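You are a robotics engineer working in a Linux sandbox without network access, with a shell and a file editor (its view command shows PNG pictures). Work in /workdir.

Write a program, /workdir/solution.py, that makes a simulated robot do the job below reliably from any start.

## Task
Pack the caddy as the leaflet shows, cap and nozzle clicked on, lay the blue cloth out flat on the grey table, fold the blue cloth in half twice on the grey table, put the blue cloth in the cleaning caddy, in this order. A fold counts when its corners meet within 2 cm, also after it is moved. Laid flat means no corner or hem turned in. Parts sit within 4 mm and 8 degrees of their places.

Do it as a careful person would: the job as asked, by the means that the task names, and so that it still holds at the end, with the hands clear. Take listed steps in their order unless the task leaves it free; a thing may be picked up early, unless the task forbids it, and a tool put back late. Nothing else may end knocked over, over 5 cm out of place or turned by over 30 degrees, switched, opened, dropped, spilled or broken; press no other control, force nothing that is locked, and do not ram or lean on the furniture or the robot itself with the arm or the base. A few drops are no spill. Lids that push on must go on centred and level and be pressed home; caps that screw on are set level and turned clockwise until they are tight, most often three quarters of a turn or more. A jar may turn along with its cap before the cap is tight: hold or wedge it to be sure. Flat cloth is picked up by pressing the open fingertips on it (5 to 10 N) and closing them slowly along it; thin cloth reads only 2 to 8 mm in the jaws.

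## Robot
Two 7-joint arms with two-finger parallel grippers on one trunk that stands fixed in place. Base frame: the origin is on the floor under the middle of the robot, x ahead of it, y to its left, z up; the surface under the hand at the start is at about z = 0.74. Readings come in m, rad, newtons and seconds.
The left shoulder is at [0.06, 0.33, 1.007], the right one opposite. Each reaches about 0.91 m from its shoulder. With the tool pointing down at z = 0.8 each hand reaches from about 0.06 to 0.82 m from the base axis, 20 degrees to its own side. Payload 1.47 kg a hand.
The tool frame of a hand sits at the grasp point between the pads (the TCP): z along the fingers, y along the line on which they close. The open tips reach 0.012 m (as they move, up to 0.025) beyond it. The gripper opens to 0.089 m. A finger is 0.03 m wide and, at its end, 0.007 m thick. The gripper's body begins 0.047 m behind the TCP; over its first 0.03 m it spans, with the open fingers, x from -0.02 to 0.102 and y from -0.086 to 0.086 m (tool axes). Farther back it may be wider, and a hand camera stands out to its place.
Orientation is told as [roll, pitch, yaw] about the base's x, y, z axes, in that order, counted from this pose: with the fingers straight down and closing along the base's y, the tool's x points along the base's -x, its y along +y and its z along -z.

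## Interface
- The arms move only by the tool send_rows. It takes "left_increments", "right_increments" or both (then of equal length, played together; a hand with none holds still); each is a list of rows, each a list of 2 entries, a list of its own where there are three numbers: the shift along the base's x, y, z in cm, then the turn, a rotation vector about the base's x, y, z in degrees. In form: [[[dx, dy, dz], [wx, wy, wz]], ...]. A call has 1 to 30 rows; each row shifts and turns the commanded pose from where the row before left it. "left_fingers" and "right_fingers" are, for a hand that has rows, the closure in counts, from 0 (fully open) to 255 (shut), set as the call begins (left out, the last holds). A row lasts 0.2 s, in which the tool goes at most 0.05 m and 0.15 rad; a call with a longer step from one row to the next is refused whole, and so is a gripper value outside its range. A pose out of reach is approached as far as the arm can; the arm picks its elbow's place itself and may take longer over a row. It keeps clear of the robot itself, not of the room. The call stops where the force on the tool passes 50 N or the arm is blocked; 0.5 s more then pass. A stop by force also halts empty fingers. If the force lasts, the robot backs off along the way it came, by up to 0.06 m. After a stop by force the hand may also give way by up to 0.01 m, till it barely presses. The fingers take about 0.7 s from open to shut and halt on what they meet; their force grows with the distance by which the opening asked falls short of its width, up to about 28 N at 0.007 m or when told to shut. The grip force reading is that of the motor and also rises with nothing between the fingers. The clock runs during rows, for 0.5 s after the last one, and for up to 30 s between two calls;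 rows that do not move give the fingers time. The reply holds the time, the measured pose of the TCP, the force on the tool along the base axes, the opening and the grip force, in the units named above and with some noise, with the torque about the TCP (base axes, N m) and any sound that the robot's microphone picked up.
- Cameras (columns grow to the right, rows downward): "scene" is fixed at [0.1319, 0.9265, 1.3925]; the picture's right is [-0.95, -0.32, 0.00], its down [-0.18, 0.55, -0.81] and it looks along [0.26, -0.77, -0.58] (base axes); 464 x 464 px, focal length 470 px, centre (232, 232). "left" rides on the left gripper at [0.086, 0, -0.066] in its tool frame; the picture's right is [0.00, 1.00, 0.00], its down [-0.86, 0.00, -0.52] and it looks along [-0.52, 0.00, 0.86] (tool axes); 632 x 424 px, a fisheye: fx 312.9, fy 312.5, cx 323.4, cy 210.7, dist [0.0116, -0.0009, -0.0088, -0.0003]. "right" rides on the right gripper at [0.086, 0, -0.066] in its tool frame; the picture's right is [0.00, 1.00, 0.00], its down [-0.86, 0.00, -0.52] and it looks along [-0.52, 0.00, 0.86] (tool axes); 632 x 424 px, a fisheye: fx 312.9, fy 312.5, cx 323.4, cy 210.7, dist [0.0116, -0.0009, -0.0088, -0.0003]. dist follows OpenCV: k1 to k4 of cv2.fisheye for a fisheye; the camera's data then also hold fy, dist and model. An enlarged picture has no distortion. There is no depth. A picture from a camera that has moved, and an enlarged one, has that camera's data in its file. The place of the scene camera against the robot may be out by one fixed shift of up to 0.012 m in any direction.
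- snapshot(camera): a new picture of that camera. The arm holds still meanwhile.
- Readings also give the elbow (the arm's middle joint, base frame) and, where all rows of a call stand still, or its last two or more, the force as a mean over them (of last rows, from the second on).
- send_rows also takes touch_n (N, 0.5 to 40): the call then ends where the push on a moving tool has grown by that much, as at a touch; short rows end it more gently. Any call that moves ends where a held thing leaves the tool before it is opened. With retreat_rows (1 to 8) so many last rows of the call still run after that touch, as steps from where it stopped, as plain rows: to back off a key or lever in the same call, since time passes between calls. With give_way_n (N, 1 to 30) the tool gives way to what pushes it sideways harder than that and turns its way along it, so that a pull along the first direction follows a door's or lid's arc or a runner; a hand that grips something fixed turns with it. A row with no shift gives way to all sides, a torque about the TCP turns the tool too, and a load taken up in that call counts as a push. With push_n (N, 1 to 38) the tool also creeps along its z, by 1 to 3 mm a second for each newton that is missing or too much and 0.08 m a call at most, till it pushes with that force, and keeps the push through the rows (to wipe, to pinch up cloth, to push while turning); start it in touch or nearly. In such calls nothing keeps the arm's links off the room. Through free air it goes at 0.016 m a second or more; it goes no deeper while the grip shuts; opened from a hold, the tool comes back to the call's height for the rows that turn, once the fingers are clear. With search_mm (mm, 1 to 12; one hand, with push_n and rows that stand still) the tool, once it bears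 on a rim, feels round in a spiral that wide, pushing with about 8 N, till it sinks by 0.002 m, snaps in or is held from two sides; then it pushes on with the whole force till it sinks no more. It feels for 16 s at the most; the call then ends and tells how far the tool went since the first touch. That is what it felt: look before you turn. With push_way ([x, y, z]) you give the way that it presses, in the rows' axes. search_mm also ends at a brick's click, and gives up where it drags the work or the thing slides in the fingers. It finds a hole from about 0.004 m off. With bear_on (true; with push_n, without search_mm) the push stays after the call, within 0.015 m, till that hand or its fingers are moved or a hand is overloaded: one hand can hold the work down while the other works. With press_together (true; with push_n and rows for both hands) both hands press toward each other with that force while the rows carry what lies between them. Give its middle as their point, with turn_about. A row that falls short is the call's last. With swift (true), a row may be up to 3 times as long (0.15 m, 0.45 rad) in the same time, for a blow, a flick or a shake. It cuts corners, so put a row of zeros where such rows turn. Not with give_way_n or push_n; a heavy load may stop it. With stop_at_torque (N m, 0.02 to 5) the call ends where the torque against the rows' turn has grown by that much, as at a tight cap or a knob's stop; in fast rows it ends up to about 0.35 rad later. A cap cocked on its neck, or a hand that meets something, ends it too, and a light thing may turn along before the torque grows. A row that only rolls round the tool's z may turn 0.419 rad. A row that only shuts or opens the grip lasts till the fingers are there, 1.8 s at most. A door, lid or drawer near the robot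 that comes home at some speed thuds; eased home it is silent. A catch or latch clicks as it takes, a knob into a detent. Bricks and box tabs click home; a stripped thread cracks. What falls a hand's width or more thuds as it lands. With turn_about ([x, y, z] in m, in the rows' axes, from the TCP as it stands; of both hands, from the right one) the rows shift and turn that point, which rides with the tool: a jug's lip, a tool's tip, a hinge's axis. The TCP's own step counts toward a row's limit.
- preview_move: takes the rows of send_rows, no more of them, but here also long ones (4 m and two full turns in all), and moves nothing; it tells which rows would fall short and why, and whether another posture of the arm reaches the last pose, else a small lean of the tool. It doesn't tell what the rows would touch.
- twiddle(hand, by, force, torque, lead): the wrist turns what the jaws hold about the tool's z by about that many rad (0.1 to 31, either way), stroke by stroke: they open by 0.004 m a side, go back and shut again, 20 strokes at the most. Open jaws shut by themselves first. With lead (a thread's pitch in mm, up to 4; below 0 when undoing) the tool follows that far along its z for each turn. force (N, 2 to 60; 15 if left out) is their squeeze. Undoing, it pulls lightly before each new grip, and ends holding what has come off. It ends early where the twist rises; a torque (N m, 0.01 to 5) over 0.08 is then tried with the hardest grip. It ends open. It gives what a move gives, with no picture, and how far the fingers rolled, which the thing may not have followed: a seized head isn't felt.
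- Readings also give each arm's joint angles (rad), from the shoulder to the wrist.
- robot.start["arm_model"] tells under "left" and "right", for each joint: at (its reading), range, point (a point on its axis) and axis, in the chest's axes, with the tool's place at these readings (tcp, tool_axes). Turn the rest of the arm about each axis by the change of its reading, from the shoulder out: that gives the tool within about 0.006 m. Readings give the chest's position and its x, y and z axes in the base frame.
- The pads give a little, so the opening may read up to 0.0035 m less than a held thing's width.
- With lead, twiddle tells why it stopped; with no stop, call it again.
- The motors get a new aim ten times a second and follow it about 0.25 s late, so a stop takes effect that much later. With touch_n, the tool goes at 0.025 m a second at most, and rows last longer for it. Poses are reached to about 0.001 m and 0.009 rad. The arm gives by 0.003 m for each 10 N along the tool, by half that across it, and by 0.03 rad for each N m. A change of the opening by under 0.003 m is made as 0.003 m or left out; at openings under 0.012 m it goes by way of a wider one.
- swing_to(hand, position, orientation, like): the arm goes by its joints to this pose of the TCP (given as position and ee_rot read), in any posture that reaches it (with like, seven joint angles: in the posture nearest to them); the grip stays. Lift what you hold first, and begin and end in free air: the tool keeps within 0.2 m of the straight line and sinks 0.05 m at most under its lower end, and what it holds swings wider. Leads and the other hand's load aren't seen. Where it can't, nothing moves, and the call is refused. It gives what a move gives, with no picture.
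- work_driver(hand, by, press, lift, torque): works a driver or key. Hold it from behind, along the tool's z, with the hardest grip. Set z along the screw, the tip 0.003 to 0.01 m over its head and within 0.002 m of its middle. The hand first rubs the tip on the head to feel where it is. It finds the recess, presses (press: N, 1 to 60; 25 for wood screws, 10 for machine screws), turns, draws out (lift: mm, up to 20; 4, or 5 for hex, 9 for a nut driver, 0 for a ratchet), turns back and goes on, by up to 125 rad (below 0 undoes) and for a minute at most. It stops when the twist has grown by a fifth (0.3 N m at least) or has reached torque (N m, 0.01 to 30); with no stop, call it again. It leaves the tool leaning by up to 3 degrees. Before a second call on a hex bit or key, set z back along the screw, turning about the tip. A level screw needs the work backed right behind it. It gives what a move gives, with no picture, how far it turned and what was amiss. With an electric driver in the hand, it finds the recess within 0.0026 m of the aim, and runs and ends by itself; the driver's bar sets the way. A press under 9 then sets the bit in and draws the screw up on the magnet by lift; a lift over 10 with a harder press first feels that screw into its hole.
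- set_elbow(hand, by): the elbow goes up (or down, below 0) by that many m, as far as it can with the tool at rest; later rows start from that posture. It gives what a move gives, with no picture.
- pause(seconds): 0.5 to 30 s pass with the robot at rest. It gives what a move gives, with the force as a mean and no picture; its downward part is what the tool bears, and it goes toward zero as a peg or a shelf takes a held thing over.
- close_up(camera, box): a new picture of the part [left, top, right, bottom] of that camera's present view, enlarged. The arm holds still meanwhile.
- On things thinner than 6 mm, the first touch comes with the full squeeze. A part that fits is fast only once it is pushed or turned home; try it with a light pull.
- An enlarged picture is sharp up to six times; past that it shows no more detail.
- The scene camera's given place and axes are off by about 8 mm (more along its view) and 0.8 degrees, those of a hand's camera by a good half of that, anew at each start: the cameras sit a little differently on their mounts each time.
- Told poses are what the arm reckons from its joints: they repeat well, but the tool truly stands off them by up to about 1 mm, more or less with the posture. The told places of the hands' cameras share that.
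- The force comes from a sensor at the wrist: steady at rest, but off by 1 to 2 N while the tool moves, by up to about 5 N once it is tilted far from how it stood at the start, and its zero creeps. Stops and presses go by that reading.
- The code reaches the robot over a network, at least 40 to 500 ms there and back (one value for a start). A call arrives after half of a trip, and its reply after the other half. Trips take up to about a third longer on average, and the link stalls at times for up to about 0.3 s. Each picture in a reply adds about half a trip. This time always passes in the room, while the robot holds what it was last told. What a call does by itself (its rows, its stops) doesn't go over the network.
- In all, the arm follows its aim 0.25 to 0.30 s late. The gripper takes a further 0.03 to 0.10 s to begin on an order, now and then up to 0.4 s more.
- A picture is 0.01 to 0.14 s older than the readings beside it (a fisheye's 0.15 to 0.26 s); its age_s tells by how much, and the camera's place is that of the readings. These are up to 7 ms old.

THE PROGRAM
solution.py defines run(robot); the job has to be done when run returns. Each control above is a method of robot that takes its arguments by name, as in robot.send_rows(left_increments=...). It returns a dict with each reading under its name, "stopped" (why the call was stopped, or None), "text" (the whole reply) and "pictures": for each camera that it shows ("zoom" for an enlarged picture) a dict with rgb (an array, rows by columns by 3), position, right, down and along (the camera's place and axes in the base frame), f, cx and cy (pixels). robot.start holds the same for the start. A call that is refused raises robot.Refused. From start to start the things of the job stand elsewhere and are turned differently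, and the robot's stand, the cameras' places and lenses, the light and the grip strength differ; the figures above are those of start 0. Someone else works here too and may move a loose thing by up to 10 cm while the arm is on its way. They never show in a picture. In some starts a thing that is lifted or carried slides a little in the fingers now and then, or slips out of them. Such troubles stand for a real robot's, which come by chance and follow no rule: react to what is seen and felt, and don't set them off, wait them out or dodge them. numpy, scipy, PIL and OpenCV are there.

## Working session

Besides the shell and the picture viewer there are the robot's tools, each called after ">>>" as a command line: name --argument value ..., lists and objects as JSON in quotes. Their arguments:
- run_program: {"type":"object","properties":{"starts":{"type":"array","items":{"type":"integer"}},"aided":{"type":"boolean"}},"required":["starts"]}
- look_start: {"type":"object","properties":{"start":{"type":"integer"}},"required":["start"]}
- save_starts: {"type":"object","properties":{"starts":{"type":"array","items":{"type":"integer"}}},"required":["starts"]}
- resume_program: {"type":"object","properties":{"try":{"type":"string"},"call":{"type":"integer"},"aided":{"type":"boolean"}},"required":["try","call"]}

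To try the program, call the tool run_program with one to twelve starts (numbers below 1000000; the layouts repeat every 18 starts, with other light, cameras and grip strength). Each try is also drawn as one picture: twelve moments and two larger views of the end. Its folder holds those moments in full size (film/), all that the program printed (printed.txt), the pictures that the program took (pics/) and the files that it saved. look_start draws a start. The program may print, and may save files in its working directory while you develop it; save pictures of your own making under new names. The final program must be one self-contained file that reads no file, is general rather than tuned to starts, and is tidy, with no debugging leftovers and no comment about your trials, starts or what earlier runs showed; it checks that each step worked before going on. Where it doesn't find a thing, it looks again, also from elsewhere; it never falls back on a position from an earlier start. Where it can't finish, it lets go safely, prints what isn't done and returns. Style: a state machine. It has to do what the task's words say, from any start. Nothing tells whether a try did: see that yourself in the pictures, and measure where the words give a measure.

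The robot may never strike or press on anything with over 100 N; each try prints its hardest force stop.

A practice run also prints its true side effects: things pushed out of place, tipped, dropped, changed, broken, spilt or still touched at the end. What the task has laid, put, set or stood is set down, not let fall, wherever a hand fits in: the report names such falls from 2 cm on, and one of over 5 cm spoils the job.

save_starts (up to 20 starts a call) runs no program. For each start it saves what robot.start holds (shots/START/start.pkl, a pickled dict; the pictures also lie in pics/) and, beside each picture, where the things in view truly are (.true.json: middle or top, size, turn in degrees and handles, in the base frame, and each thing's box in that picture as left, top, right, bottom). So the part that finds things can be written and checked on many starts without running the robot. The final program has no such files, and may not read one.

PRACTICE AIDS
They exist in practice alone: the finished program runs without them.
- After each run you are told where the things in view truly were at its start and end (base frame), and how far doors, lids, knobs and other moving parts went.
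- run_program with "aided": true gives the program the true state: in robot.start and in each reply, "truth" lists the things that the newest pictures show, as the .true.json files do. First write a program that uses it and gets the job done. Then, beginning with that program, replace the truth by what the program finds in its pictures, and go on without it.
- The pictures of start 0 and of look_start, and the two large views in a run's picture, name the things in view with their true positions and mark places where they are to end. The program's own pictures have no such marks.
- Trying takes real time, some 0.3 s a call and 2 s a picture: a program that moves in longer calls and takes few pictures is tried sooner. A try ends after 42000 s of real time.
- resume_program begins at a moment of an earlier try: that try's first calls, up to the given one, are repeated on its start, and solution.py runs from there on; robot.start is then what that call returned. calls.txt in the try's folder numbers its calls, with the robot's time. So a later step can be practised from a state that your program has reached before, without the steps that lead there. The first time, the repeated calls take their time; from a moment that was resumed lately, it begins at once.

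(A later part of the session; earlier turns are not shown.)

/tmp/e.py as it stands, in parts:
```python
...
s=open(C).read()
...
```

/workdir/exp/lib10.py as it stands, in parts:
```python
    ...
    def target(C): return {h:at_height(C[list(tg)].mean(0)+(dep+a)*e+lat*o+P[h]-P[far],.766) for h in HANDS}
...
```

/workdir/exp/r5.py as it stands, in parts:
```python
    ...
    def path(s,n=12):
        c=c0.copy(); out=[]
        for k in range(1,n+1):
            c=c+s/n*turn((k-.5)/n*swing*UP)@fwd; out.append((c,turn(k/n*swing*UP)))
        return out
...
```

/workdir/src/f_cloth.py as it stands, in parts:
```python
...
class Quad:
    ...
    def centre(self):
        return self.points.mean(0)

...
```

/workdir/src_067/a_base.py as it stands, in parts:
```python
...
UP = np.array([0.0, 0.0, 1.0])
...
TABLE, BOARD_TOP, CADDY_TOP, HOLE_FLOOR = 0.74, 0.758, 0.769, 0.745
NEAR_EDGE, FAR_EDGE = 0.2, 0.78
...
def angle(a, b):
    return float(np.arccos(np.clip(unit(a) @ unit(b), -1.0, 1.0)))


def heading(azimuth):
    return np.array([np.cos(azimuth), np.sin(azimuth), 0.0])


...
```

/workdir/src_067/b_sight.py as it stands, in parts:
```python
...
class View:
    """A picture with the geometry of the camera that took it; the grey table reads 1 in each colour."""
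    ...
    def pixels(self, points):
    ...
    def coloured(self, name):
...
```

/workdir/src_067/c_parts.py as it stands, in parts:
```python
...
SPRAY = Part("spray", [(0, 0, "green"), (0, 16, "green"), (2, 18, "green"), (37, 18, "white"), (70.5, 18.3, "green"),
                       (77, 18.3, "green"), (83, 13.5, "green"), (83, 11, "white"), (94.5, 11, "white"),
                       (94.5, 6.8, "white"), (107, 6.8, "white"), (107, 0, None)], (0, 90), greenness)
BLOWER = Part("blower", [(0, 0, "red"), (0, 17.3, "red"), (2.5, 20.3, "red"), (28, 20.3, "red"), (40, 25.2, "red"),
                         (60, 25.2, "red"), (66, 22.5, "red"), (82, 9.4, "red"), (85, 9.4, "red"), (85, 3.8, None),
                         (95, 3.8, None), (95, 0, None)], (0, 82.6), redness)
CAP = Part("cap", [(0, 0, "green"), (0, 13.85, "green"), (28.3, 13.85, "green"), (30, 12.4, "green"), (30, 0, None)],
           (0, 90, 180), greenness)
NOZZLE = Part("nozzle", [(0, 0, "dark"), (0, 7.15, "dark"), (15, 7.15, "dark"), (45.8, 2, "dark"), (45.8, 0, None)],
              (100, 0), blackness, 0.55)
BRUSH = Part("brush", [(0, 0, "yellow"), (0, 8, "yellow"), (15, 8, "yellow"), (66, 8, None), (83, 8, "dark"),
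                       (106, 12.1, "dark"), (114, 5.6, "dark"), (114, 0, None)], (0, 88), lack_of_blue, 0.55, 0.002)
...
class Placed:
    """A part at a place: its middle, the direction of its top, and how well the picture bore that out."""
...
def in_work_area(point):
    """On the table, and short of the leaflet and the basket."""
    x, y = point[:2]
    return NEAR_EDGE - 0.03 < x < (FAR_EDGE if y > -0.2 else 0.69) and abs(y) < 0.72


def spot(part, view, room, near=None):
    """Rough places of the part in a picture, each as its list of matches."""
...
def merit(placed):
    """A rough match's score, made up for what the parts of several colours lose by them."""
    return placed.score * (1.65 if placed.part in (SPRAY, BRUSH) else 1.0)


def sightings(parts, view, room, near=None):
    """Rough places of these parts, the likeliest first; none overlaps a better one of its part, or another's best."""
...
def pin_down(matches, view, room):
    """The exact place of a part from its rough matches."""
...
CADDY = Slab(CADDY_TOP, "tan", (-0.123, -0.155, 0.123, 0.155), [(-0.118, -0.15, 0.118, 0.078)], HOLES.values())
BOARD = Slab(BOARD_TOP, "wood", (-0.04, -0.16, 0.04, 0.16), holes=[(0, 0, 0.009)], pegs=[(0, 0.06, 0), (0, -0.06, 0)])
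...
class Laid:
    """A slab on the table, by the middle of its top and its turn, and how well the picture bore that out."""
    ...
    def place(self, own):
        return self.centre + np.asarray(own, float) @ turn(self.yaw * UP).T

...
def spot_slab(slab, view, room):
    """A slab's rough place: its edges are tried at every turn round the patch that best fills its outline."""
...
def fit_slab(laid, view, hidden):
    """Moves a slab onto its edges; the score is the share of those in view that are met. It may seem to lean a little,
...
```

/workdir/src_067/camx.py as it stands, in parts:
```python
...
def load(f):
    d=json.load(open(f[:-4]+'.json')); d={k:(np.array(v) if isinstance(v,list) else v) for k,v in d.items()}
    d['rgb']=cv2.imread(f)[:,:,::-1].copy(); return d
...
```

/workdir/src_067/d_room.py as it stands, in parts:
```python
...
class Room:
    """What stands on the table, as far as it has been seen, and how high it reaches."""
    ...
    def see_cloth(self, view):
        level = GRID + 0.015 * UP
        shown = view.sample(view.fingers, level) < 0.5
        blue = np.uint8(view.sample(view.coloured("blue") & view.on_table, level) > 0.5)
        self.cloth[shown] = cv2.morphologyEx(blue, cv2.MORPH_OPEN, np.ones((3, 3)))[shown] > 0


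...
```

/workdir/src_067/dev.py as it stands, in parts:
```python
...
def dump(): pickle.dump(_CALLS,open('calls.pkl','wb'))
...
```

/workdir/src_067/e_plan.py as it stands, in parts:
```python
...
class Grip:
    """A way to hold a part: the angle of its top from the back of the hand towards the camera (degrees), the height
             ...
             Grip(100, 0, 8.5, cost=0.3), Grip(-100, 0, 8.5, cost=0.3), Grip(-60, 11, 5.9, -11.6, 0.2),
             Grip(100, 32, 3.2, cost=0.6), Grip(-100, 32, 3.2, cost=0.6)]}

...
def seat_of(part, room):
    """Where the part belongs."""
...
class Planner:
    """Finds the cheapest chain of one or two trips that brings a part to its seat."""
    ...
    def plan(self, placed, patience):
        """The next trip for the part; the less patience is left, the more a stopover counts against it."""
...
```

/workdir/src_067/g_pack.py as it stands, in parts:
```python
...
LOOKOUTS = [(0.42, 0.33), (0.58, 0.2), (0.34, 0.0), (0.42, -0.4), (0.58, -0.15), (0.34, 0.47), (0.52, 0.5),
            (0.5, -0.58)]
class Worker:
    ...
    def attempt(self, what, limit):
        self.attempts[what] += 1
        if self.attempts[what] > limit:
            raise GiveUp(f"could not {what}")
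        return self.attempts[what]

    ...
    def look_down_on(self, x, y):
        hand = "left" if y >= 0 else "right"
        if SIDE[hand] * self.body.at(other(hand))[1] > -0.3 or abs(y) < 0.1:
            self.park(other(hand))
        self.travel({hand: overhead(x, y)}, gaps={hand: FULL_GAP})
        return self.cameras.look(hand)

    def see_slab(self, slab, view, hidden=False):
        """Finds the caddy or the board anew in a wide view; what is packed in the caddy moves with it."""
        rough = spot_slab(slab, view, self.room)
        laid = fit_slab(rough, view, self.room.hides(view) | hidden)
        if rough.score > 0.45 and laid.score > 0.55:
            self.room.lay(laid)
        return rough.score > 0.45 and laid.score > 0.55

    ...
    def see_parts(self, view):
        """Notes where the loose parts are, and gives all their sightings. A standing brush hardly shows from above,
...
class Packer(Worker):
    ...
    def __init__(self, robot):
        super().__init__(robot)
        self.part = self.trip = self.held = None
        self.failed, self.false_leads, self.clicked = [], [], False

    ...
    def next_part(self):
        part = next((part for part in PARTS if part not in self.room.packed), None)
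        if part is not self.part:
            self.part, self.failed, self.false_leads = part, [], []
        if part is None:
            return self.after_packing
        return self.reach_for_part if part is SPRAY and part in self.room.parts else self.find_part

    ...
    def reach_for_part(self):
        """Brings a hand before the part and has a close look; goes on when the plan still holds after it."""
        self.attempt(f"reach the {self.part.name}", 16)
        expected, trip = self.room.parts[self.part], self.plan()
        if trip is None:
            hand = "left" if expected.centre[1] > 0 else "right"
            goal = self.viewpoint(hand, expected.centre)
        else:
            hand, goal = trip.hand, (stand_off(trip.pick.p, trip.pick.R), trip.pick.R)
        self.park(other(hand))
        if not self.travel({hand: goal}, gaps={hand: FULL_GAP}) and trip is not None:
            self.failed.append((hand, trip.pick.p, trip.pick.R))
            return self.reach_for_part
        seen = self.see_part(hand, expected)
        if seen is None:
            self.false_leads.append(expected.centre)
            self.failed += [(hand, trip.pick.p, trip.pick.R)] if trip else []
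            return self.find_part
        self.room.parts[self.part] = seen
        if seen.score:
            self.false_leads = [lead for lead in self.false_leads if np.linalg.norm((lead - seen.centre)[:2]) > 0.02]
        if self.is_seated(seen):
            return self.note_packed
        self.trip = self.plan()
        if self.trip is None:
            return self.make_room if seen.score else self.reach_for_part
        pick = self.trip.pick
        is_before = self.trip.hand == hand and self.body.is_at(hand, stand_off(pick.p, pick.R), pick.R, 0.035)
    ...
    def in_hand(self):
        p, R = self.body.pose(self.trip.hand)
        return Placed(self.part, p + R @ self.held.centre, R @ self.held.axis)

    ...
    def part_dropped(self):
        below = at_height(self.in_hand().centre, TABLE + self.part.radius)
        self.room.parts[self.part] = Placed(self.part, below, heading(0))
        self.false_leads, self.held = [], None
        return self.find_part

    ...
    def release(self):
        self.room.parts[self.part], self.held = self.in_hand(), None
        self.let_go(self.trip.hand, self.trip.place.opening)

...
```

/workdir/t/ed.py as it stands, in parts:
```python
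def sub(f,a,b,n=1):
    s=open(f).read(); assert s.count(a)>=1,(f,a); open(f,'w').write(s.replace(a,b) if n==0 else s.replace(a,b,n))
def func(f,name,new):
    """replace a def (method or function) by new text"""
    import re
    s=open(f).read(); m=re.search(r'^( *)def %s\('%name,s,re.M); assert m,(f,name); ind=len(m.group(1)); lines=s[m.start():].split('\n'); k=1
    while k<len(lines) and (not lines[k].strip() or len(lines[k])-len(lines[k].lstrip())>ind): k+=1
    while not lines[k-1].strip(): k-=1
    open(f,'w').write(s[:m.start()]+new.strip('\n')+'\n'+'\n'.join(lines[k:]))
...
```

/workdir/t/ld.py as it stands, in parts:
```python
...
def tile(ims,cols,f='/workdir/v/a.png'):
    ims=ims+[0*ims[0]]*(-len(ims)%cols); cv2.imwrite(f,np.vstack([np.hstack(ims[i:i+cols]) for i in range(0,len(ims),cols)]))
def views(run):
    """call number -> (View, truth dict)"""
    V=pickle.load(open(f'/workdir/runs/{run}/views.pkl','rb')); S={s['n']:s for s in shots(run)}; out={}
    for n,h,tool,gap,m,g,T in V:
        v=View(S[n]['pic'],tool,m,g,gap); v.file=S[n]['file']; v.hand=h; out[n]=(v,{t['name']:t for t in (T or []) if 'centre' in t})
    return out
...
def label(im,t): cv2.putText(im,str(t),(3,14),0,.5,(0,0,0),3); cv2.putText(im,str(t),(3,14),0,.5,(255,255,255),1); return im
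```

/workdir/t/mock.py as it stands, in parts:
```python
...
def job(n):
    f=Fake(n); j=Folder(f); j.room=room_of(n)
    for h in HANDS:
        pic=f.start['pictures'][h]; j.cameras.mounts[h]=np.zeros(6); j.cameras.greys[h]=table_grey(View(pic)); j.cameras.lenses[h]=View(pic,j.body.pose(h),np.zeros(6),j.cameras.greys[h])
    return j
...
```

```bash
cd /workdir && cat t/ed.py && cat > t/nzl.py <<'E'
# rough nozzle leads in wide views: score of the true lead and of the best false one, for variants of the evidence
exec(open('/workdir/t/ld.py').read())
from multiprocessing import Pool
def room_from(T,TT):
    room=Room([np.array([.06,.33,1.007]),np.array([.06,-.33,1.007])]); return room
def one(run):
    import re
    try: V=views(run); log=open(f'/workdir/runs/{run}/log.txt').read()
    except Exception as e: return []
    out=[]; room=Room([np.array([.06,.33,1.007]),np.array([.06,-.33,1.007])])
    for name,slab in (('tan',CADDY),('wood',BOARD)):
        m=re.search(r'slab %s True \[\s*(\S+)\s+(\S+)\s+(\S+?)\s*\] (\S+)'%name,log)
        if not m: return []
        room.slabs[slab]=Laid(slab,np.array([float(x) for x in m.groups()[:3]]),np.radians(float(m.group(4))))
    m=re.search(r'#(\d+) t=\S+ real=\S+ FIND_PART nozzle',log)
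    if not m: return []
    n=min((k for k in V if k>=int(m.group(1))),default=None)
    if n is None: return []
    v,T=V[n]
    if 'blower nozzle' not in T or v.fisheye is None: return []
    true=np.array(T['blower nozzle']['centre']); room.see_cloth(v); room.see_slab=None
    b=fit_slab(spot_slab(BOARD,v,room),v,v.fingers)
    if b.score>.55: room.slabs[BOARD]=b
    res=[]
    for var in VARS:
        old=View.coloured
        def col(s,name,var=var):
            m=old(s,name)
            if name!='dark' or not var: return m
            return var(s,m)
        View.coloured=col
        L=[(np.linalg.norm((x[0].centre-true)[:2]),x[0].score) for x in spot(NOZZLE,v,room)]
        View.coloured=old
        res.append((max([s for d,s in L if d<.025],default=0),max([s for d,s in L if d>=.025],default=0)))
    return [(run,n,res)]
def close(mm):
    def f(s,m):
        w=max(1,int(round(mm/1000*s.focal[0]/max(s.origin[2]-.75,.08)))); return cv2.morphologyEx(np.uint8(m),cv2.MORPH_CLOSE,cv2.getStructuringElement(cv2.MORPH_ELLIPSE,(w|1,w|1)))>0
    return f
VARS=[None,close(6),close(9)]
if __name__=='__main__':
    runs=[os.path.basename(os.path.dirname(f)) for f in sorted(glob.glob('/workdir/runs/0[4-6]*/views.pkl'))]
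    with Pool(os.cpu_count()) as p: R=sum(p.map(one,runs),[])
    A=np.array([r[2] for r in R]); print(len(R)); pickle.dump(R,open('/workdir/t/nzl.pkl','wb'))
    for i in range(len(VARS)): print(i,'true pct',np.percentile(A[:,i,0],[0,3,10,25,50]),'false',np.percentile(A[:,i,1],[25,50,75,90,100]),'false>true',(A[:,i,1]>A[:,i,0]).sum())
    for r in sorted(R,key=lambda r:r[2][0][0])[:12]: print(r[0],r[1],np.round(r[2],2).tolist())
E
nproc; time python3 t/nzl.py
```

```text
def sub(f,a,b,n=1):
    s=open(f).read(); assert s.count(a)>=1,(f,a); open(f,'w').write(s.replace(a,b) if n==0 else s.replace(a,b,n))
def func(f,name,new):
    """replace a def (method or function) by new text"""
    import re
    s=open(f).read(); m=re.search(r'^( *)def %s\('%name,s,re.M); assert m,(f,name); ind=len(m.group(1)); lines=s[m.start():].split('\n'); k=1
    while k<len(lines) and (not lines[k].strip() or len(lines[k])-len(lines[k].lstrip())>ind): k+=1
    while not lines[k-1].strip(): k-=1
    open(f,'w').write(s[:m.start()]+new.strip('\n')+'\n'+'\n'.join(lines[k:]))
A,B,C,D,E,F,G,H=['/workdir/src/'+n+'.py' for n in('a_base','b_sight','c_parts','d_room','e_plan','f_cloth','g_pack','h_fold')]
2
0Traceback (most recent call last):
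  File "/workdir/t/nzl.py", line 45, in <module>
    for i in range(len(VARS)): print(i,'true pct',np.percentile(A[:,i,0],[0,3,10,25,50]),'false',np.percentile(A[:,i,1],[25,50,75,90,100]),'false>true',(A[:,i,1]>A[:,i,0]).sum())
                                                                ~^^^^^^^
IndexError: too many indices for array: array is 1-dimensional, but 3 were indexed

real	1m33.911s
user	2m19.233s
sys	0m20.472s
```

```bash
cd /workdir && python3 - <<'E'
exec(open('t/ld.py').read())
V=pickle.load(open('runs/067_start188/views.pkl','rb'))
for n,h,tool,gap,m,g,T in V:
    if n in (93,134): print(n,[ {k:v for k,v in t.items() if k!='box'} for t in T if 'nozzle' in t['name']])
E
ls runs/0[4-6]*/views.pkl | wc -l; cat src/dev.py | head -45
```

```text
93 [{'name': 'blower nozzle', 'centre': [0.265, 0.3, 0.764], 'size': [0.015, 0.015, 0.046], 'yaw': 166.0, 'tilt': 100, 'foot_top_z': [0.751, 0.777]}]
134 [{'name': 'blower nozzle', 'centre': [0.265, 0.3, 0.764], 'size': [0.015, 0.015, 0.046], 'yaw': 166.0, 'tilt': 100, 'foot_top_z': [0.751, 0.777]}]
162

# ---- dev helpers
import time, pickle, traceback
np.set_printoptions(precision=4,suppress=True,linewidth=220)
_LOG=open('log.txt','w'); _T0=time.time(); _N=[0]; _CALLS=[]; _LAST=[None]
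def say(*a):
    print(*a,file=_LOG); _LOG.flush()
_call=Body.call
def _logged(self,name,**k):
    r=_call(self,name,**k); _N[0]+=1; _LAST[0]=r
    _CALLS.append((_N[0],name,k,{a:b for a,b in r.items() if a not in('pictures',)},None))
    if r.get('stopped'): say('   #%d %s STOP %s'%(_N[0],name,r['stopped'][:110]))
    extra=[l for l in r['text'].split('\n') if not l.startswith(('left_','right_','chest','time_s','left joints','right joints','taken')) and 'of its own' not in l and 'stops so far' not in l and l[:40]!=(r.get('stopped') or '')[:40] and l.strip()]
    if extra: say('   #%d %s TEXT %s'%(_N[0],name,' | '.join(extra)[:300]))
    return r
Body.call=_logged
def show(b,tag,hands=HANDS):
    r=b.reading
    say('#%d t=%.1f real=%.0f %s'%(_N[0],r['time_s'],time.time()-_T0,tag),*['| %s %s F%s gap %.4f gf %.0f'%(h[0],r[h+'_position'],r[h+'_force'],r[h+'_finger_gap'],r[h+'_grip_force']) for h in hands])
def truth(name,r=None):
    for t in (r or _LAST[0]).get('truth',[]):
        if t['name']==name and 'centre' in t: return t
def zoom(b,cam,point,half):
    v=View(b.robot.start['pictures'][cam]); u=v.pixels(point)
    if cam!='scene':
        p0,R0=np.array(b.robot.start[cam+'_position']),Rotation.from_euler('xyz',b.robot.start[cam+'_ee_rot']).as_matrix()@TOOL_DOWN
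        p,R=b.pose(cam); u=v.pixels(p0+R0@R.T@(np.asarray(point)-p))
    H,W=v.rgb.shape[:2]; u=np.clip(u,half,[W-half,H-half])
    return b.call('close_up',camera=cam,box=[int(u[0]-half),int(u[1]-half),int(u[0]+half),int(u[1]+half)])
def dump(): pickle.dump(_CALLS,open('calls.pkl','wb'))
import os
START=int(os.getcwd().split('start')[-1].split('_')[0])
def layout(robot):
    c=truth('blue cloth',robot.start)['centre']
    C=[[0.446,-0.007],[0.441,0.025],[0.444,-0.023],[0.359,-0.024],[0.41,0.029],[0.45,0.09],[0.413,-0.066],[0.484,-0.026],[0.444,-0.012],[0.418,0.067],[0.441,0.042],[0.369,-0.01],[0.493,-0.031],[0.392,-0.056],[0.391,0.142],[0.462,0.008],[0.454,-0.088],[0.444,-0.077]]
    return int(np.argmin(np.linalg.norm(np.array(C)-c[:2],axis=1)))
def run(robot):
    try: experiment(robot)
    except Exception: say(traceback.format_exc()); print(traceback.format_exc()[-300:])
    dump()
```

```bash
cd /workdir && sed -i 's/n=min((k for k in V if k>=int(m.group(1))),default=None)/n=min((k for k in V if k>int(m.group(1)) and V[k][0].fisheye is not None),default=None)/' t/nzl.py && time python3 t/nzl.py
```

```text
112
0 true pct [0.     0.     0.3493 0.4683 0.5562] false [0.     0.3341 0.4044 0.4987 0.6843] false>true 15
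1 true pct [0.     0.     0.3493 0.4715 0.593 ] false [0.     0.3381 0.4121 0.4987 0.678 ] false>true 15
2 true pct [0.     0.     0.3493 0.4715 0.5877] false [0.     0.3411 0.4173 0.4987 0.691 ] false>true 15
047_start59 144 [[0.0, 0.33], [0.0, 0.33], [0.0, 0.33]]
048_start77 81 [[0.0, 0.35], [0.0, 0.35], [0.0, 0.35]]
059_start131 88 [[0.0, 0.34], [0.0, 0.34], [0.0, 0.34]]
059_start140 109 [[0.0, 0.41], [0.0, 0.42], [0.0, 0.42]]
062_start140 109 [[0.0, 0.36], [0.0, 0.37], [0.0, 0.38]]
062_start149 90 [[0.0, 0.68], [0.0, 0.68], [0.0, 0.68]]
061_start131 86 [[0.3, 0.0], [0.3, 0.0], [0.3, 0.0]]
063_start167 95 [[0.31, 0.4], [0.31, 0.4], [0.31, 0.4]]
057_start131 80 [[0.31, 0.33], [0.31, 0.33], [0.31, 0.33]]
061_start113 86 [[0.31, 0.32], [0.31, 0.32], [0.31, 0.32]]
055_start113 80 [[0.34, 0.31], [0.34, 0.31], [0.34, 0.31]]
067_start188 134 [[0.34, 0.66], [0.34, 0.67], [0.34, 0.67]]
real	3m4.422s
user	5m22.962s
sys	0m12.021s
```

```bash
cd /workdir && python3 - <<'E'
exec(open('t/ld.py').read())
L=[('047_start59',144),('048_start77',81),('059_start131',88),('059_start140',109),('062_start149',90),('063_start167',95),('061_start113',86),('067_start188',134)]
a=[];b=[]
for r,n in L:
    v,T=views(r)[n]; p=np.array(T['blower nozzle']['centre']); c=v.pixels(p).astype(int); 
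    cut=lambda im: cv2.resize(cv2.getRectSubPix(im,(70,70),(float(c[0]),float(c[1]))),(200,200),interpolation=cv2.INTER_NEAREST)
    im=np.uint8(np.clip(v.rgb*140,0,255))[:,:,::-1].copy(); a.append(label(cut(im),r[9:])); b.append(cut(np.dstack([np.uint8(255*v.coloured('dark'))]*2+[np.uint8(255*(v.coloured('dark')|v.fingers))])))
    print(r,p,T['blower nozzle']['tilt'], np.round(cv2.getRectSubPix(v.hsv,(1,1),(float(c[0]),float(c[1]))).ravel(),2))
tile(a+b,8)
E
```

```text
047_start59 [0.205 0.307 0.746] 100 [36.6   0.24  0.3 ]
048_start77 [0.205 0.307 0.746] 100 [37.6   0.28  0.27]
059_start131 [0.205 0.307 0.746] 100 [31.94  0.26  0.32]
059_start140 [0.553 0.422 0.746] 100 [14.98  0.08  0.34]
062_start149 [0.205 0.307 0.746] 100 [31.93  0.47  1.18]
063_start167 [0.205 0.307 0.746] 100 [36.79  0.26  0.3 ]
061_start113 [0.205 0.307 0.746] 100 [7.98 0.04 0.38]
067_start188 [0.265 0.3   0.764] 100 [358.12   0.05   0.36]
```

View /workdir/v/a.png

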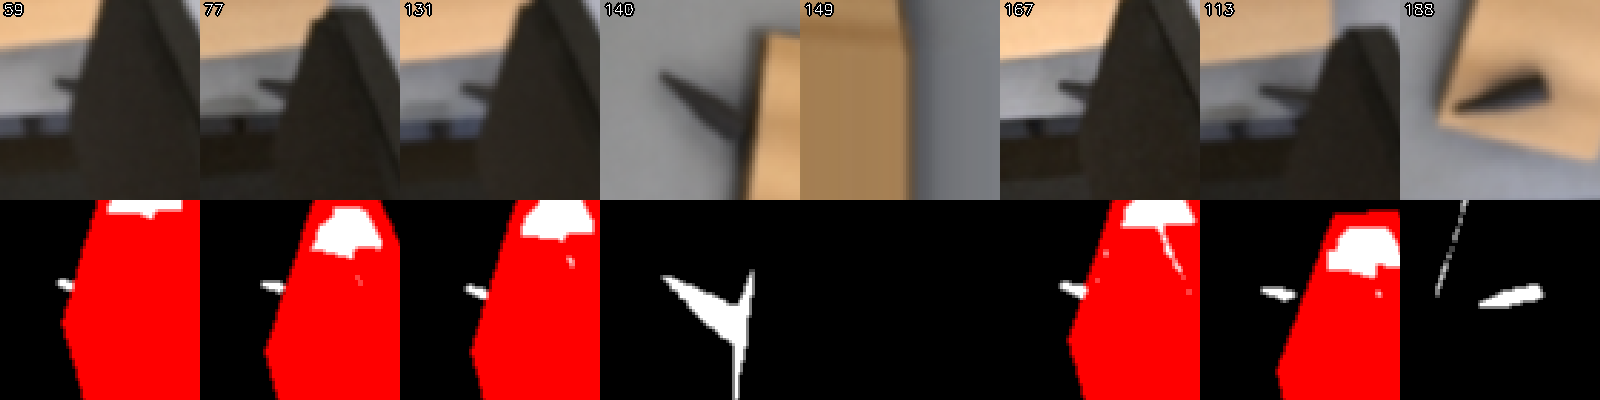

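```bash
cd /workdir && python3 - <<'E'
exec(open('t/ed.py').read())
sub(C,'''              (100, 0), blackness, 0.55)''','''              (100, 0, 180), blackness, 0.55)''')
sub(C,'''(FAR_EDGE if y > -0.2 else 0.69) and abs(y) < 0.72''','''(FAR_EDGE if y > -0.2 else 0.69) and -0.72 < y < 0.63''')
sub(E,'''             Grip(100, 32, 3.2, cost=0.6), Grip(-100, 32, 3.2, cost=0.6)]}''','''             Grip(100, 32, 3.2, cost=0.6), Grip(-100, 32, 3.2, cost=0.6), Grip(150, 9, 4.6, -10.4, 0.6)]}''')
sub(G,'''        self.part = self.trip = self.held = None
''','''        self.part = self.trip = self.held = self.last_seen = None
''')
sub(G,'''            self.part, self.failed, self.false_leads = part, [], []
''','''            self.part, self.last_seen, self.failed, self.false_leads = part, self.room.parts.get(part), [], []
''')
func(G,'find_part','''
    def note_place(self, placed):
        self.room.parts[self.part] = self.last_seen = placed

    def find_part(self):
        """Looks from above, first near where the part was last seen and then from elsewhere. A lead that has come to
        nothing counts for less, and for nearly nothing if it is far from there."""
        near = np.array(LOOKOUTS[0]) if self.last_seen is None else self.last_seen.centre[:2]
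        self.attempt(f"find the {self.part.name}", 14)

        def astray(placed):
            return min(np.linalg.norm(placed.centre[:2] - near), 0.3)

        def promise(placed):
            misled = sum(np.linalg.norm((placed.centre - lead)[:2]) < 0.025 for lead in self.false_leads)
            return merit(placed) - (0.15 + astray(placed)) * misled

        for x, y in sorted(LOOKOUTS, key=lambda lookout: np.linalg.norm(lookout - near)):
            view = self.look_down_on(x, y)
            self.see_slab(BOARD if y > 0 else CADDY, view)
            self.room.see_cloth(view)
            leads = [placed for placed in self.see_parts(view) if placed.part is self.part and promise(placed) > 0.33]
            if leads:
                self.room.parts[self.part] = max(leads, key=lambda placed: promise(placed) - 1.3 * astray(placed))
                return self.reach_for_part
        self.false_leads = []
        return self.find_part
''')
sub(G,'''        self.room.parts[self.part] = seen
        if seen.score:''','''        self.note_place(seen)
        if seen.score:''')
sub(G,'''        self.room.parts[self.part] = Placed(self.part, below, heading(0))
''','''        self.note_place(Placed(self.part, below, heading(0)))
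''')
sub(G,'''        self.room.parts[self.part], self.held = self.in_hand(), None
''','''        self.note_place(self.in_hand())
        self.held = None
''')
sub(G,'''        self.attempt(f"reach the {self.part.name}", 16)''','''        self.attempt(f"reach the {self.part.name}", 22)''')
E
cat > t/nz180.py <<'E'
exec(open('/workdir/t/mock.py').read().split("if sys.argv[0]")[0]); 
exec(open('/workdir/t/ld.py').read().split("np.set_printoptions")[1].split('\n',1)[1])
V=views('067_start191'); j=job(11)
for n in (128,135,151,129,136,152,132,139):
    v,T=V[n]; true=np.array(T['blower nozzle']['centre']); t=time.time()
    L=sightings({NOZZLE},v,j.room,true)
    print(n,[(np.round((m[0].centre-true)*1000).tolist(),round(np.degrees(m[0].tilt)),round(m[0].score,2)) for m in L],[(np.round((p.centre-true)*1000,1).tolist(),round(np.degrees(p.tilt)),round(p.score,2)) for p in (pin_down(m,v,j.room) for m in L)])
for n,xy in ((11,(.569,.062)),(0,(.3,.15)),(5,(.62,-.1)),(8,(.29,-.04))):
    j=job(n); r=j.room
    for part in (SPRAY,BRUSH,BLOWER,CAP): r.parts[part]=seat_of(part,r); r.packed.add(part)
    r.parts[NOZZLE]=Placed(NOZZLE,np.array([*xy,TABLE+NOZZLE.length/2]),-UP)
    t=Planner(j.body,r,NOZZLE).plan(r.parts[NOZZLE],.6)
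    print(n,t and (t.hand,np.degrees(t.grip.slant),round(t.cost,2),t.final,round(np.degrees(angle(t.pick.R[:,2],-UP))),round(np.degrees(angle(t.place.R[:,2],-UP))),t.target.centre))
E
python3 t/nz180.py
```

```text
128 [([2.0, -1.0, -0.0], 180, np.float64(0.71))] [([0.7, -1.5, -0.1], 180, 0.79)]
135 [([2.0, 2.0, -0.0], 180, np.float64(0.72))] [([0.1, -1.0, -0.1], 180, 0.4)]
151 [([1.0, -2.0, -0.0], 180, np.float64(0.84))] [([0.4, -1.4, -0.1], 180, 0.68)]
129 [([2.0, -3.0, -0.0], 180, np.float64(0.61)), ([-87.0, -44.0, -17.0], 100, np.float64(0.36))] [([-0.0, -0.8, -0.1], 180, 0.42), ([-57.0, -67.4, -0.1], 180, 0.29)]
136 [([2.0, 2.0, -0.0], 180, np.float64(0.73)), ([-91.0, -41.0, -17.0], 100, np.float64(0.4))] [([-0.9, -1.7, -0.1], 180, 0.38), ([-88.0, -36.7, -17.1], 100, 0.49)]
152 [([1.0, -0.0, -0.0], 180, np.float64(0.8)), ([-94.0, -41.0, -17.0], 100, np.float64(0.36))] [([-0.2, -1.4, -0.1], 180, 0.73), ([-97.7, -40.4, -17.1], 100, 0.35)]
132 [([-0.0, -7.0, -0.0], 0, np.float64(0.69))] [([0.1, -1.8, -0.1], 180, 0.45)]
139 [([-0.0, -7.0, -0.0], 0, np.float64(0.68))] [([-0.8, -6.8, -0.7], 11, 0.62)]
11 ('right', np.float64(-100.0), np.float64(3.09), False, 80, 0, array([0.5675, 0.0625, 0.7459]))
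0 ('left', np.float64(150.0), np.float64(3.48), False, 30, 50, array([0.57  , 0.1125, 0.7459]))
5 ('right', np.float64(-100.0), np.float64(3.32), False, 80, 0, array([ 0.605 , -0.075 ,  0.7459]))
8 ('left', np.float64(150.0), np.float64(3.69), False, 30, 50, array([0.6225, 0.1075, 0.7459]))
```

```bash
cd /workdir && cat > t/nzr.py <<'E'
exec(open('/workdir/t/ld.py').read())
from multiprocessing import Pool
import re
def one(run):
    try: V=views(run); log=open(f'/workdir/runs/{run}/log.txt').read()
    except Exception as e: return []
    out=[]; room=Room([np.array([.06,.33,1.007]),np.array([.06,-.33,1.007])])
    S=[(int(m.group(1)),m.group(2),m.group(3),m.start()) for m in re.finditer(r'^#(\d+) t=\S+ real=\S+ ([A-Z_]+) (\S+)',log,re.M)]
    for (a,s,p,pos),(b,*_) in zip(S,S[1:]):
        if s!='REACH_FOR_PART' or p!='nozzle': continue
        for name,slab in (('tan',CADDY),('wood',BOARD)):
            ms=list(re.finditer(r'slab %s True \[\s*(\S+)\s+(\S+)\s+(\S+?)\s*\] (\S+)'%name,log[:pos]))
            if ms: m=ms[-1]; room.slabs[slab]=Laid(slab,np.array([float(x) for x in m.groups()[:3]]),np.radians(float(m.group(4))))
        for n in V:
            v,T=V[n]
            if not(a<n<=b) or v.fisheye is not None or 'blower nozzle' not in T: continue
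            t=T['blower nozzle']; true=np.array(t['centre'])
            if true[2]>.8: continue
            L=sightings({NOZZLE},v,room,true)[:1]
            for m in L:
                p=pin_down(m,v,room); out.append((run,n,t['tilt'],round(np.degrees(p.tilt)),round(p.score,2),round(1000*np.linalg.norm(p.centre-true),1)))
    return out
if __name__=='__main__':
    runs=[os.path.basename(os.path.dirname(f)) for f in sorted(glob.glob('/workdir/runs/06*/views.pkl'))]
    with Pool(2) as p: R=sum(p.map(one,runs),[])
    print(len(R)); 
    for r in R:
        if r[3]>150 or r[5]>4: print(r)
E
time python3 t/nzr.py
```

```text
104
('061_start138', 108, 100, 0, 0.35, np.float64(22.8))
('062_start147', 94, 100, 100, 0.33, np.float64(35.4))
('062_start152', 117, 100, 0, 0.56, np.float64(22.3))
('062_start156', 101, 100, 72, 0.35, np.float64(32.3))
('063_start168', 132, 100, 100, 0.85, np.float64(5.9))
('063_start168', 195, 100, 100, 0.74, np.float64(4.2))
('067_start178', 101, 101, 100, 0.37, np.float64(8.8))
('067_start189', 92, 72, 72, 0.28, np.float64(4.8))
('067_start191', 128, 180, 180, 0.79, np.float64(1.7))
('067_start191', 135, 180, 180, 0.4, np.float64(1.0))
('067_start191', 151, 180, 180, 0.68, np.float64(1.5))
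real	0m52.517s
user	1m28.814s
sys	0m5.315s
```

```bash
cd /workdir && sed -n 235,540p src/h_fold.py
```

```text
        a corner is to be laid that much less to that side."""
        tries = self.attempt("lay the cloth flat", 7)
        self.go(hoisting({hand: self.body.pose(hand) for hand in HANDS}, self.hem))
        if self.holds_cloth(HANDS) and self.hem.short_hands != HANDS:
            self.go(replace(self.hem, half=0.175).routes(LAYING[:1]), touch_n=2)
        if not self.holds_cloth(HANDS):
            return self.trail_cloth
        self.hem.half = np.linalg.norm(self.body.at("left") - self.body.at("right")) / 2 - 0.002
        aside = sum(SIDE[hand] for hand in self.hem.short_hands) * (self.hem.half - Hem.half)
        self.hem.middle = self.hem.middle + aside * self.hem.line
        return self.brush_out if tries > 2 and tries % 2 else self.draw_out

    def brush_out(self):
        """Drags the lower hem over the table on its other face, which opens a corner that stays turned under."""
        self.go(self.hem.routes(BRUSHING[:1] * 4), 0.035)
        self.go(self.hem.routes(BRUSHING[1:] + LAYING[:1] * 4), 0.03)
        return self.draw_out

    def draw_out(self):
        """Draws the hanging cloth out over the table, and lets its hem go."""
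        self.go(self.hem.routes(LAYING), 0.035)
        self.let_cloth_go(HANDS, self.hem.out)
        self.cloth_centre, self.misleading = self.hem.middle, []
        return self.check_flat

    def check_flat(self):
        self.look_at_folded(0.24)
        if self.quad is None or not self.quad.is_flat(0.009 + 0.0015 * self.attempts["lay the cloth flat"]):
            return self.find_corners
        self.room.cloth_top, self.steps_done = TABLE + 0.03, 2
        return self.first_fold

    def first_fold(self):
        """Lifts the cloth by a hem, and turns it so that the hands can later take an end of the strip side by side."""
        self.attempt("fold the cloth", 5)
        planner = self.planner()
        self.hem = planner.strip_place()
        out = planner.side_to_lift(self.quad, self.hem)
        self.skew = self.quad.skew(out)
        if not self.pinch_hem(self.quad.pinches(out)):
            return self.check_flat
        self.hem.half = np.linalg.norm(self.body.at("left") - self.body.at("right")) / 2
        self.go(peeling({hand: self.body.pose(hand) for hand in HANDS}, self.quad.centre, self.hem), 0.035)
        return self.lay_half

    def lay_half(self):
        """Drags the lower hem over the table till its corners trail, lays half of the cloth down and looks where they
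        lie; it is lifted again if one of them is turned in."""
        hem, tries = self.hem, self.attempt("lay half of the cloth down", 15)
        self.body.still(HANDS, 2)
        self.go(hem.routes(HALVING[1:]), 0.03)
        if not self.holds_cloth(HANDS):
            return self.put_cloth_down
        self.lower_corners, whole = {}, True
        for hand, side in SIDE.items():
            expected = Corner(hem.middle + side * CLOTH_SIDE / 2 * hem.line, np.array([-hem.out, -side * hem.line]))
            outline = self.outline(hand, expected.point, 0.09)
            seen = outline.square_corner(expected, 0.05)
            self.lower_corners[hand] = (seen or expected).point
            whole &= seen is not None and outline.distance_to(seen.point) < 0.013
        if whole or tries % 3 == 0:
            return self.close_first_fold
        self.go(hem.routes([(-0.1, 0.95), (0.0, 1.1), HALVING[0]]), 0.035)
        return self.lay_half

    def put_cloth_down(self):
        """Lets a cloth that one hand has lost down on the table, to be laid out anew."""
        self.go({hand: [(at_height(self.body.at(hand), 0.815), None)] for hand in HANDS}, 0.03)
        self.let_cloth_go(HANDS, self.hem.out)
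        self.cloth_centre = self.hem.middle
        return self.find_corners

    def close_first_fold(self):
        """Brings the held corners down on the lower ones, sharing the cloth's skew out along and across. At the far end
        the lower layer is always left standing out a little, so that the second fold can get under it."""
        along = max(self.skew / 3, 0.0035)
        across = np.clip(min(self.skew - along, self.skew / 2), -0.001, 0.007)
        targets = [self.lower_corners[hand] + (0.001 + side * across) * self.hem.out
                   + (along - side * INSET) * self.hem.line for hand, side in SIDE.items()]
        line = unit(at_height(targets[0] - targets[1], 0))
        self.hem = Hem(np.mean(targets, axis=0), line, np.cross(UP, line), self.hem.half)
        self.go(self.hem.routes([(-0.057, 0.825), (-0.045, 0.81)]), 0.02)
        self.let_cloth_go(HANDS, self.hem.out)
        self.cloth_centre, self.open_side = self.hem.middle - CLOTH_SIDE / 4 * self.hem.out, self.hem.out
        return self.check_first_fold

    def check_first_fold(self):
        self.look_at_folded(0.22)
        if self.quad is None or not self.quad.measures(CLOTH_SIDE + 0.004, CLOTH_SIDE / 2, 0.022):
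            return self.unfold if self.quad else self.find_corners
        self.steps_done, self.open_side = 3, self.quad.normal(self.open_side)
        return self.second_fold

    def pinch_end(self, corner, end, beyond, level, force):
        """Pinches an end of the folded cloth with the hands side by side, and tells whether both hold it. The outer
        fingers come down that far beyond its hem, at that level, and plough it up against the inner ones."""
        gap, lean = 0.048, turn(np.radians(4) * np.cross(UP, end))
        across = np.cross(end, UP) * np.sign(np.cross(end, UP) @ self.open_side)
        tips = {hand: (at_height(place + beyond * end, level), lean @ tool_axes(azimuth_of(camera)))
                for hand, (place, camera) in side_by_side(corner.point, end, across).items()}
        poses = {hand: (by_tip(tip, R, gap, end), R) for hand, (tip, R) in tips.items()}
        self.hover({hand: (p + (0.02 if hand == "right" else 0.1) * R[:, 0], R) for hand, (p, R) in poses.items()})
        if not self.still_there("right", corner):
            return False
        sinking = {hand: [(p + z * UP, R) for z in (0.07, 0.012, 0.003)] for hand, (p, R) in poses.items()}
        self.go(sinking, 0.025, gap)
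        if not all(self.body.is_at(hand, p + 0.003 * UP, R, 0.006) for hand, (p, R) in poses.items()):
            self.shift(HANDS, [0.08 * UP])
            return False
        self.go({hand: [(p - 0.001 * UP, R)] * 3 for hand, (p, R) in poses.items()}, push_n=force)
        for share in (2 / 3, 1 / 3):
            self.shift(HANDS, [-gap / 6 * end], gap=share * gap, push_n=force)
        self.shift(HANDS, [-0.005 * end + 0.001 * UP] * 2, gap=0)
        return self.holds_cloth(HANDS) or self.let_end_go(end)

    def let_end_go(self, end):
        """Lifts the end a little and draws it out straight while the fingers open."""
        self.shift(HANDS, [0.01 * end + 0.03 * UP], 0.015)
        self.let_cloth_go(HANDS, end)

    def second_fold(self):
        """Takes both layers at the far end, from the table up. A pleat that is too thin has only the upper layer, and
        one that is too thick has the lower hem jammed under the pad, from where it would slip."""
        tries, end = self.attempt("fold the cloth again", 9), self.quad.normal(np.cross(UP, self.open_side))
        self.flap = corner, end = self.quad.corner(self.open_side + 2 * end), end
        if not self.pinch_end(corner, end, 0.005, TABLE + 0.0003, 5):
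            return self.check_first_fold
        if tries % 3 and not all(thin < self.body.gap(hand) < thick for hand, (thin, thick) in DOUBLE_PLEAT.items()):
            self.let_end_go(end)
            return self.check_first_fold
        return self.close_second_fold

    def close_second_fold(self):
        """Turns the end over, looks whether the strip has slid meanwhile, and wipes the held hems on to the near ones.
        The flap draws in sideways as it unrolls, so it is carried a little towards the open side."""
        corner, end = self.flap
        across, target = np.cross(end, UP), self.quad.corner(self.open_side - 2 * end)
        goal = target.point + 0.045 * end + ((self.body.at("right") - corner.point) @ across + 0.004) * across
        way = at_height(goal - self.body.at("right"), 0)
        arc = ((0.02, 0.02), (0.2, 0.09), (0.5, 0.12), (0.8, 0.075))
        self.shift(HANDS, [share * way + z * UP for share, z in arc], 0.025)
        seen = self.outline("right", target.point, 0.08).square_corner(target, 0.03) or target
        way = at_height(goal + (seen.point - target.point) @ end * end, 0.781) - self.body.at("right")
        self.shift(HANDS, [way + 0.012 * end + 0.015 * UP, way], 0.02)
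        self.shift(HANDS, [-0.065 * end, -0.07 * end + 0.03 * UP], 0.02, 0.03)
        poses = {hand: self.body.pose(hand) for hand in HANDS}
        self.go({hand: [(p + 0.06 * R[:, 0] + 0.07 * UP, R)] for hand, (p, R) in poses.items()})
        self.cloth_centre = target.point + CLOTH_SIDE / 4 * (end - across)
        return self.check_second_fold

    def check_second_fold(self):
        outline, side = self.look_at_folded(0.15), CLOTH_SIDE / 2 + 0.003
        if self.quad is None or not self.quad.measures(side, side, 0.025) or outline.has_ear():
            return self.unfold if self.quad else self.find_corners
        self.steps_done, self.open_side = 4, self.quad.normal(self.open_side)
        return self.push_to_edge

    def unfold(self):
        """Takes a badly folded cloth by its top layer alone, so that it falls open as it is lifted."""
        self.attempt("unfold the cloth", 3)
        self.steps_done, end = 1, self.quad.normal(np.cross(self.open_side, UP))
        if not self.pinch_end(self.quad.corner(self.open_side + 2 * end), end, -0.012, TABLE + 0.007, 3):
            return self.check_second_fold
        hem, _ = self.planner().flat_place(-1)
        self.hem = replace(hem, middle=hem.middle + [0, TAKE_APART / 2 - Hem.half, 0], half=TAKE_APART / 2,
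                           short_hands=HANDS)
        return self.hang_cloth

    def open_corner(self):
        """The corner of the twice folded cloth at which its own four corners lie."""
        return self.quad.corner(self.open_side + np.cross(self.open_side, UP))

    def push_to_edge(self):
        """The right hand's lower pad waits below the table's edge, and the left hand's open fingers push the folded
        cloth by its far side till its open corner stands out over that pad."""
        self.attempt("bring the cloth to the table's edge", 6)
        corner, forward = self.open_corner().point, self.quad.normal(np.cross(self.open_side, UP))
        back = np.mean([self.quad.corner(side * self.open_side - forward).point for side in (1, -1)], axis=0)
        touch = at_height(back - 0.011 * forward, TABLE + tip_length(FULL_GAP) + 0.0015)
        R = tool_axes(azimuth_of(-forward))

        def short_of_edge(point, x=NEAR_EDGE - OVERHANG):
            return max((x - point[0]) / forward[0], 0) * forward

        def waiting(y, z=TABLE - 0.0195):
            return under_edge(NEAR_EDGE - 0.006, y + 0.011, z)

        beside = (corner + short_of_edge(corner))[1] - 0.04
        if not self.travel({"left": (at_height(touch - 0.016 * forward, 0.86), R), "right": waiting(beside, 0.82)},
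                           gaps={"left": FULL_GAP, "right": 0.08}):
            return self.check_second_fold
        if not self.still_there("left", self.quad.corner(self.open_side - forward)):
            return self.check_second_fold
        sinking = [under_edge(NEAR_EDGE - 0.009, beside, TABLE + z) for z in (0.015, -0.005)] + [waiting(beside)] * 2
        self.go({"left": [(touch - 0.016 * forward + z * UP, R) for z in (0.02, 0.002, 0, 0)], "right": sinking}, 0.02)
        push = short_of_edge(corner, NEAR_EDGE + 0.005)
        for _ in range(4):
            touch, corner = touch + push, corner + push
            step = 0.012 if push[0] < -0.03 else 0.005
            self.go({"right": [waiting((corner + short_of_edge(corner))[1])], "left": [(touch, R)]}, step)
            self.cloth_centre = corner + CLOTH_SIDE / 4 * (-forward - self.open_side)
            corner = self.see_overhang(corner)
            if corner is None:
                break
            push = short_of_edge(corner)
            if push[0] > -0.005:
                self.overhanging = corner
                return self.take_folded
        return self.leave_edge

    def see_overhang(self, expected):
        """The open corner as the right hand sees it from the side: how near the layers reach, and how far to the right.
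        Only what is close to the cloth's bulk counts, since the table's narrow rim may look blue too."""
        view = self.cameras.look("right", expected, 0.05)
        blue = np.uint8(view.coloured("blue"))
        blue, bulk = (cv2.morphologyEx(blue, cv2.MORPH_OPEN, np.ones((width, width))) for width in (3, 13))
        points = view.on_level(np.argwhere(blue & cv2.dilate(bulk, np.ones((41, 41))))[:, ::-1], CLOTH_LEVEL)
        points = points[np.linalg.norm(points - expected, axis=1) < 0.05]
        if len(points) < 100:
            return None
        x = points[:, 0].min()
        return np.array([x, points[points[:, 0] < x + 0.02, 1].min(), CLOTH_LEVEL])

    def leave_edge(self):
        """Takes the hands up from the table's edge and apart, to look at the folded cloth anew."""
        left, right = (self.body.at(hand) for hand in HANDS)
        self.go({"left": [(left + [0.004, 0, 0.004], None), (at_height(left, 0.87), None),
                          (at_height(left + [0, 0.1, 0], 0.95), None)],
                 "right": [(right + [-0.004, 0, 0.004], None), (at_height(right - [0.004, 0, 0], 0.87), None),
                           (at_height(right + [0.1, -0.08, 0], 0.95), tool_axes(-np.pi / 2))]}, 0.025)
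        return self.check_second_fold

    def take_folded(self):
        """Raises the pad under the open corner, slides it in while the left hand holds against, and takes the four
        layers by their faces; then lifts a little and looks whether one of them has stayed behind."""
        tries, corner = self.attempt("pick up the folded cloth", 4), self.overhanging
        y, inside = corner[1] + 0.011, (NEAR_EDGE + 0.007, corner[1] + 0.011, TABLE + 0.005, 38)
        rising = [(NEAR_EDGE - 0.006, y, TABLE + z, lean) for z, lean in ((-0.019, 30), (-0.004, 33), (0.004, 38))]
        self.go({"right": [under_edge(*station) for station in rising + [inside]]}, 0.005)
        if not self.body.is_at("right", *under_edge(*inside), 0.004):
            return self.leave_edge
        for gap in (0.055, 0.035, 0.018, 0.0):
            self.go({"right": [under_edge(*inside, max(gap, 0.006))]}, gap=gap)
        self.shift(["left"], [[0.012, 0, 0], [0.012, 0, 0.1]], 0.025)
        p, R = self.body.pose("right")
        self.go({"right": [(p + [0.004, 0, 0.02], R), (p + [0.035, 0.012, 0.07], R)]}, 0.015)
        patch = corner + box_points((0.008, 0.022), (0.006, 0.018), (0, 0), 0.003)
        view = self.cameras.look("right", corner, 0.06)
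        left_behind = tries <= 2 and np.nanmean(view.sample(view.coloured("blue"), patch)) > 0.5
        if self.holds_cloth(["right"]) and not left_behind:
            return self.hoist_folded
        self.go({"right": [(p + [0.012, 0, 0.02], R), (p + [0.008, 0, 0.003], R)]}, 0.015)
        self.shift(["right"], [np.zeros(3), [-0.03, 0, 0.012], [-0.04, 0, 0.08]], 0.015, 0.04)
        return self.leave_edge

    def hoist_folded(self):
        """Lifts the cloth till it hangs by that corner."""
        p, R = self.body.pose("right")
        self.travel({"left": overhead(*LOOKOUTS[0])})
        hanging = p + [0.085, 0, 0.23]
        self.go({"right": [(p + [0.035, 0, 0.06], R), (hanging, tool_axes(-np.pi / 2)),
                           (at_height(hanging, STOWING[0][1]), None)]}, 0.03)
        return self.stow_folded

    def stow_folded(self):
        """Carries the cloth to the caddy, looks whether that is still in its place, and draws it into the tray."""
        self.attempt("find the caddy's tray", 6)
        (route, way), before = self.planner().stowing(), self.room.slabs[CADDY].place(CADDY.outline)
        self.body.follow({"right": self.body.rows_along("right", self.body.way_round("right", *route[0]), 0.035)})
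        self.body.still(["right"], 2)
        if not self.holds_cloth(["right"]):
            return self.find_corners
        view = self.cameras.look("right")
        self.confirm_slab(CADDY, view, view.coloured("blue")) or self.see_slab(CADDY, view)
        if np.abs(self.room.slabs[CADDY].place(CADDY.outline) - before).max() > 0.012:
            return self.stow_folded
        self.go({"right": route}, 0.025)
        if not self.body.is_at("right", *route[-1], 0.015):
            raise GiveUp("the hand doesn't get down into the caddy's tray")
        self.shift(["right"], [0.012 * way + 0.004 * UP, 0.03 * way + 0.03 * UP, 0.03 * way + 0.08 * UP], 0.015, 0.035)
        return self.check_stowed

    def check_stowed(self):
        """Looks whether the cloth lies within the tray and still has its folded size."""
        caddy = self.room.slabs[CADDY]
        tray = caddy.place(CADDY.pockets[0].mean(0))
        self.travel({"right": overhead(*tray[:2], 1.1, 20)}, gaps={"right": FULL_GAP})
        outline = Outline(self.cameras.look("right", tray + 0.17 * SPOKES, 0.0), HOLE_FLOOR + 0.008)
        own = caddy.own(outline.points[::10])
        beyond = np.abs(own - CADDY.pockets[0].mean(0)) - np.ptp(CADDY.pockets[0], axis=0) / 2
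        if outline.area < 0.7 * (CLOTH_SIDE / 2) ** 2 or beyond[:, :2].max() > 0.015:
            raise GiveUp("the cloth doesn't lie within the caddy's tray")
        self.steps_done = 5
        return self.finish

    def finish(self):
        for hand in HANDS:
            with suppress(GiveUp):
                self.park(hand)

    def let_everything_go(self):
        """Lowers what the hands hold till it rests on something, opens them and takes them clear."""
        for hand in (hand for hand in HANDS if 0.0008 < self.body.gap(hand) < 0.055 and self.body.grips(hand)):
            self.body.move(hand, at_height(self.body.at(hand), LOW), step=0.01, touch_n=3)
            self.let_go(hand, FULL_GAP)
        self.finish()
```

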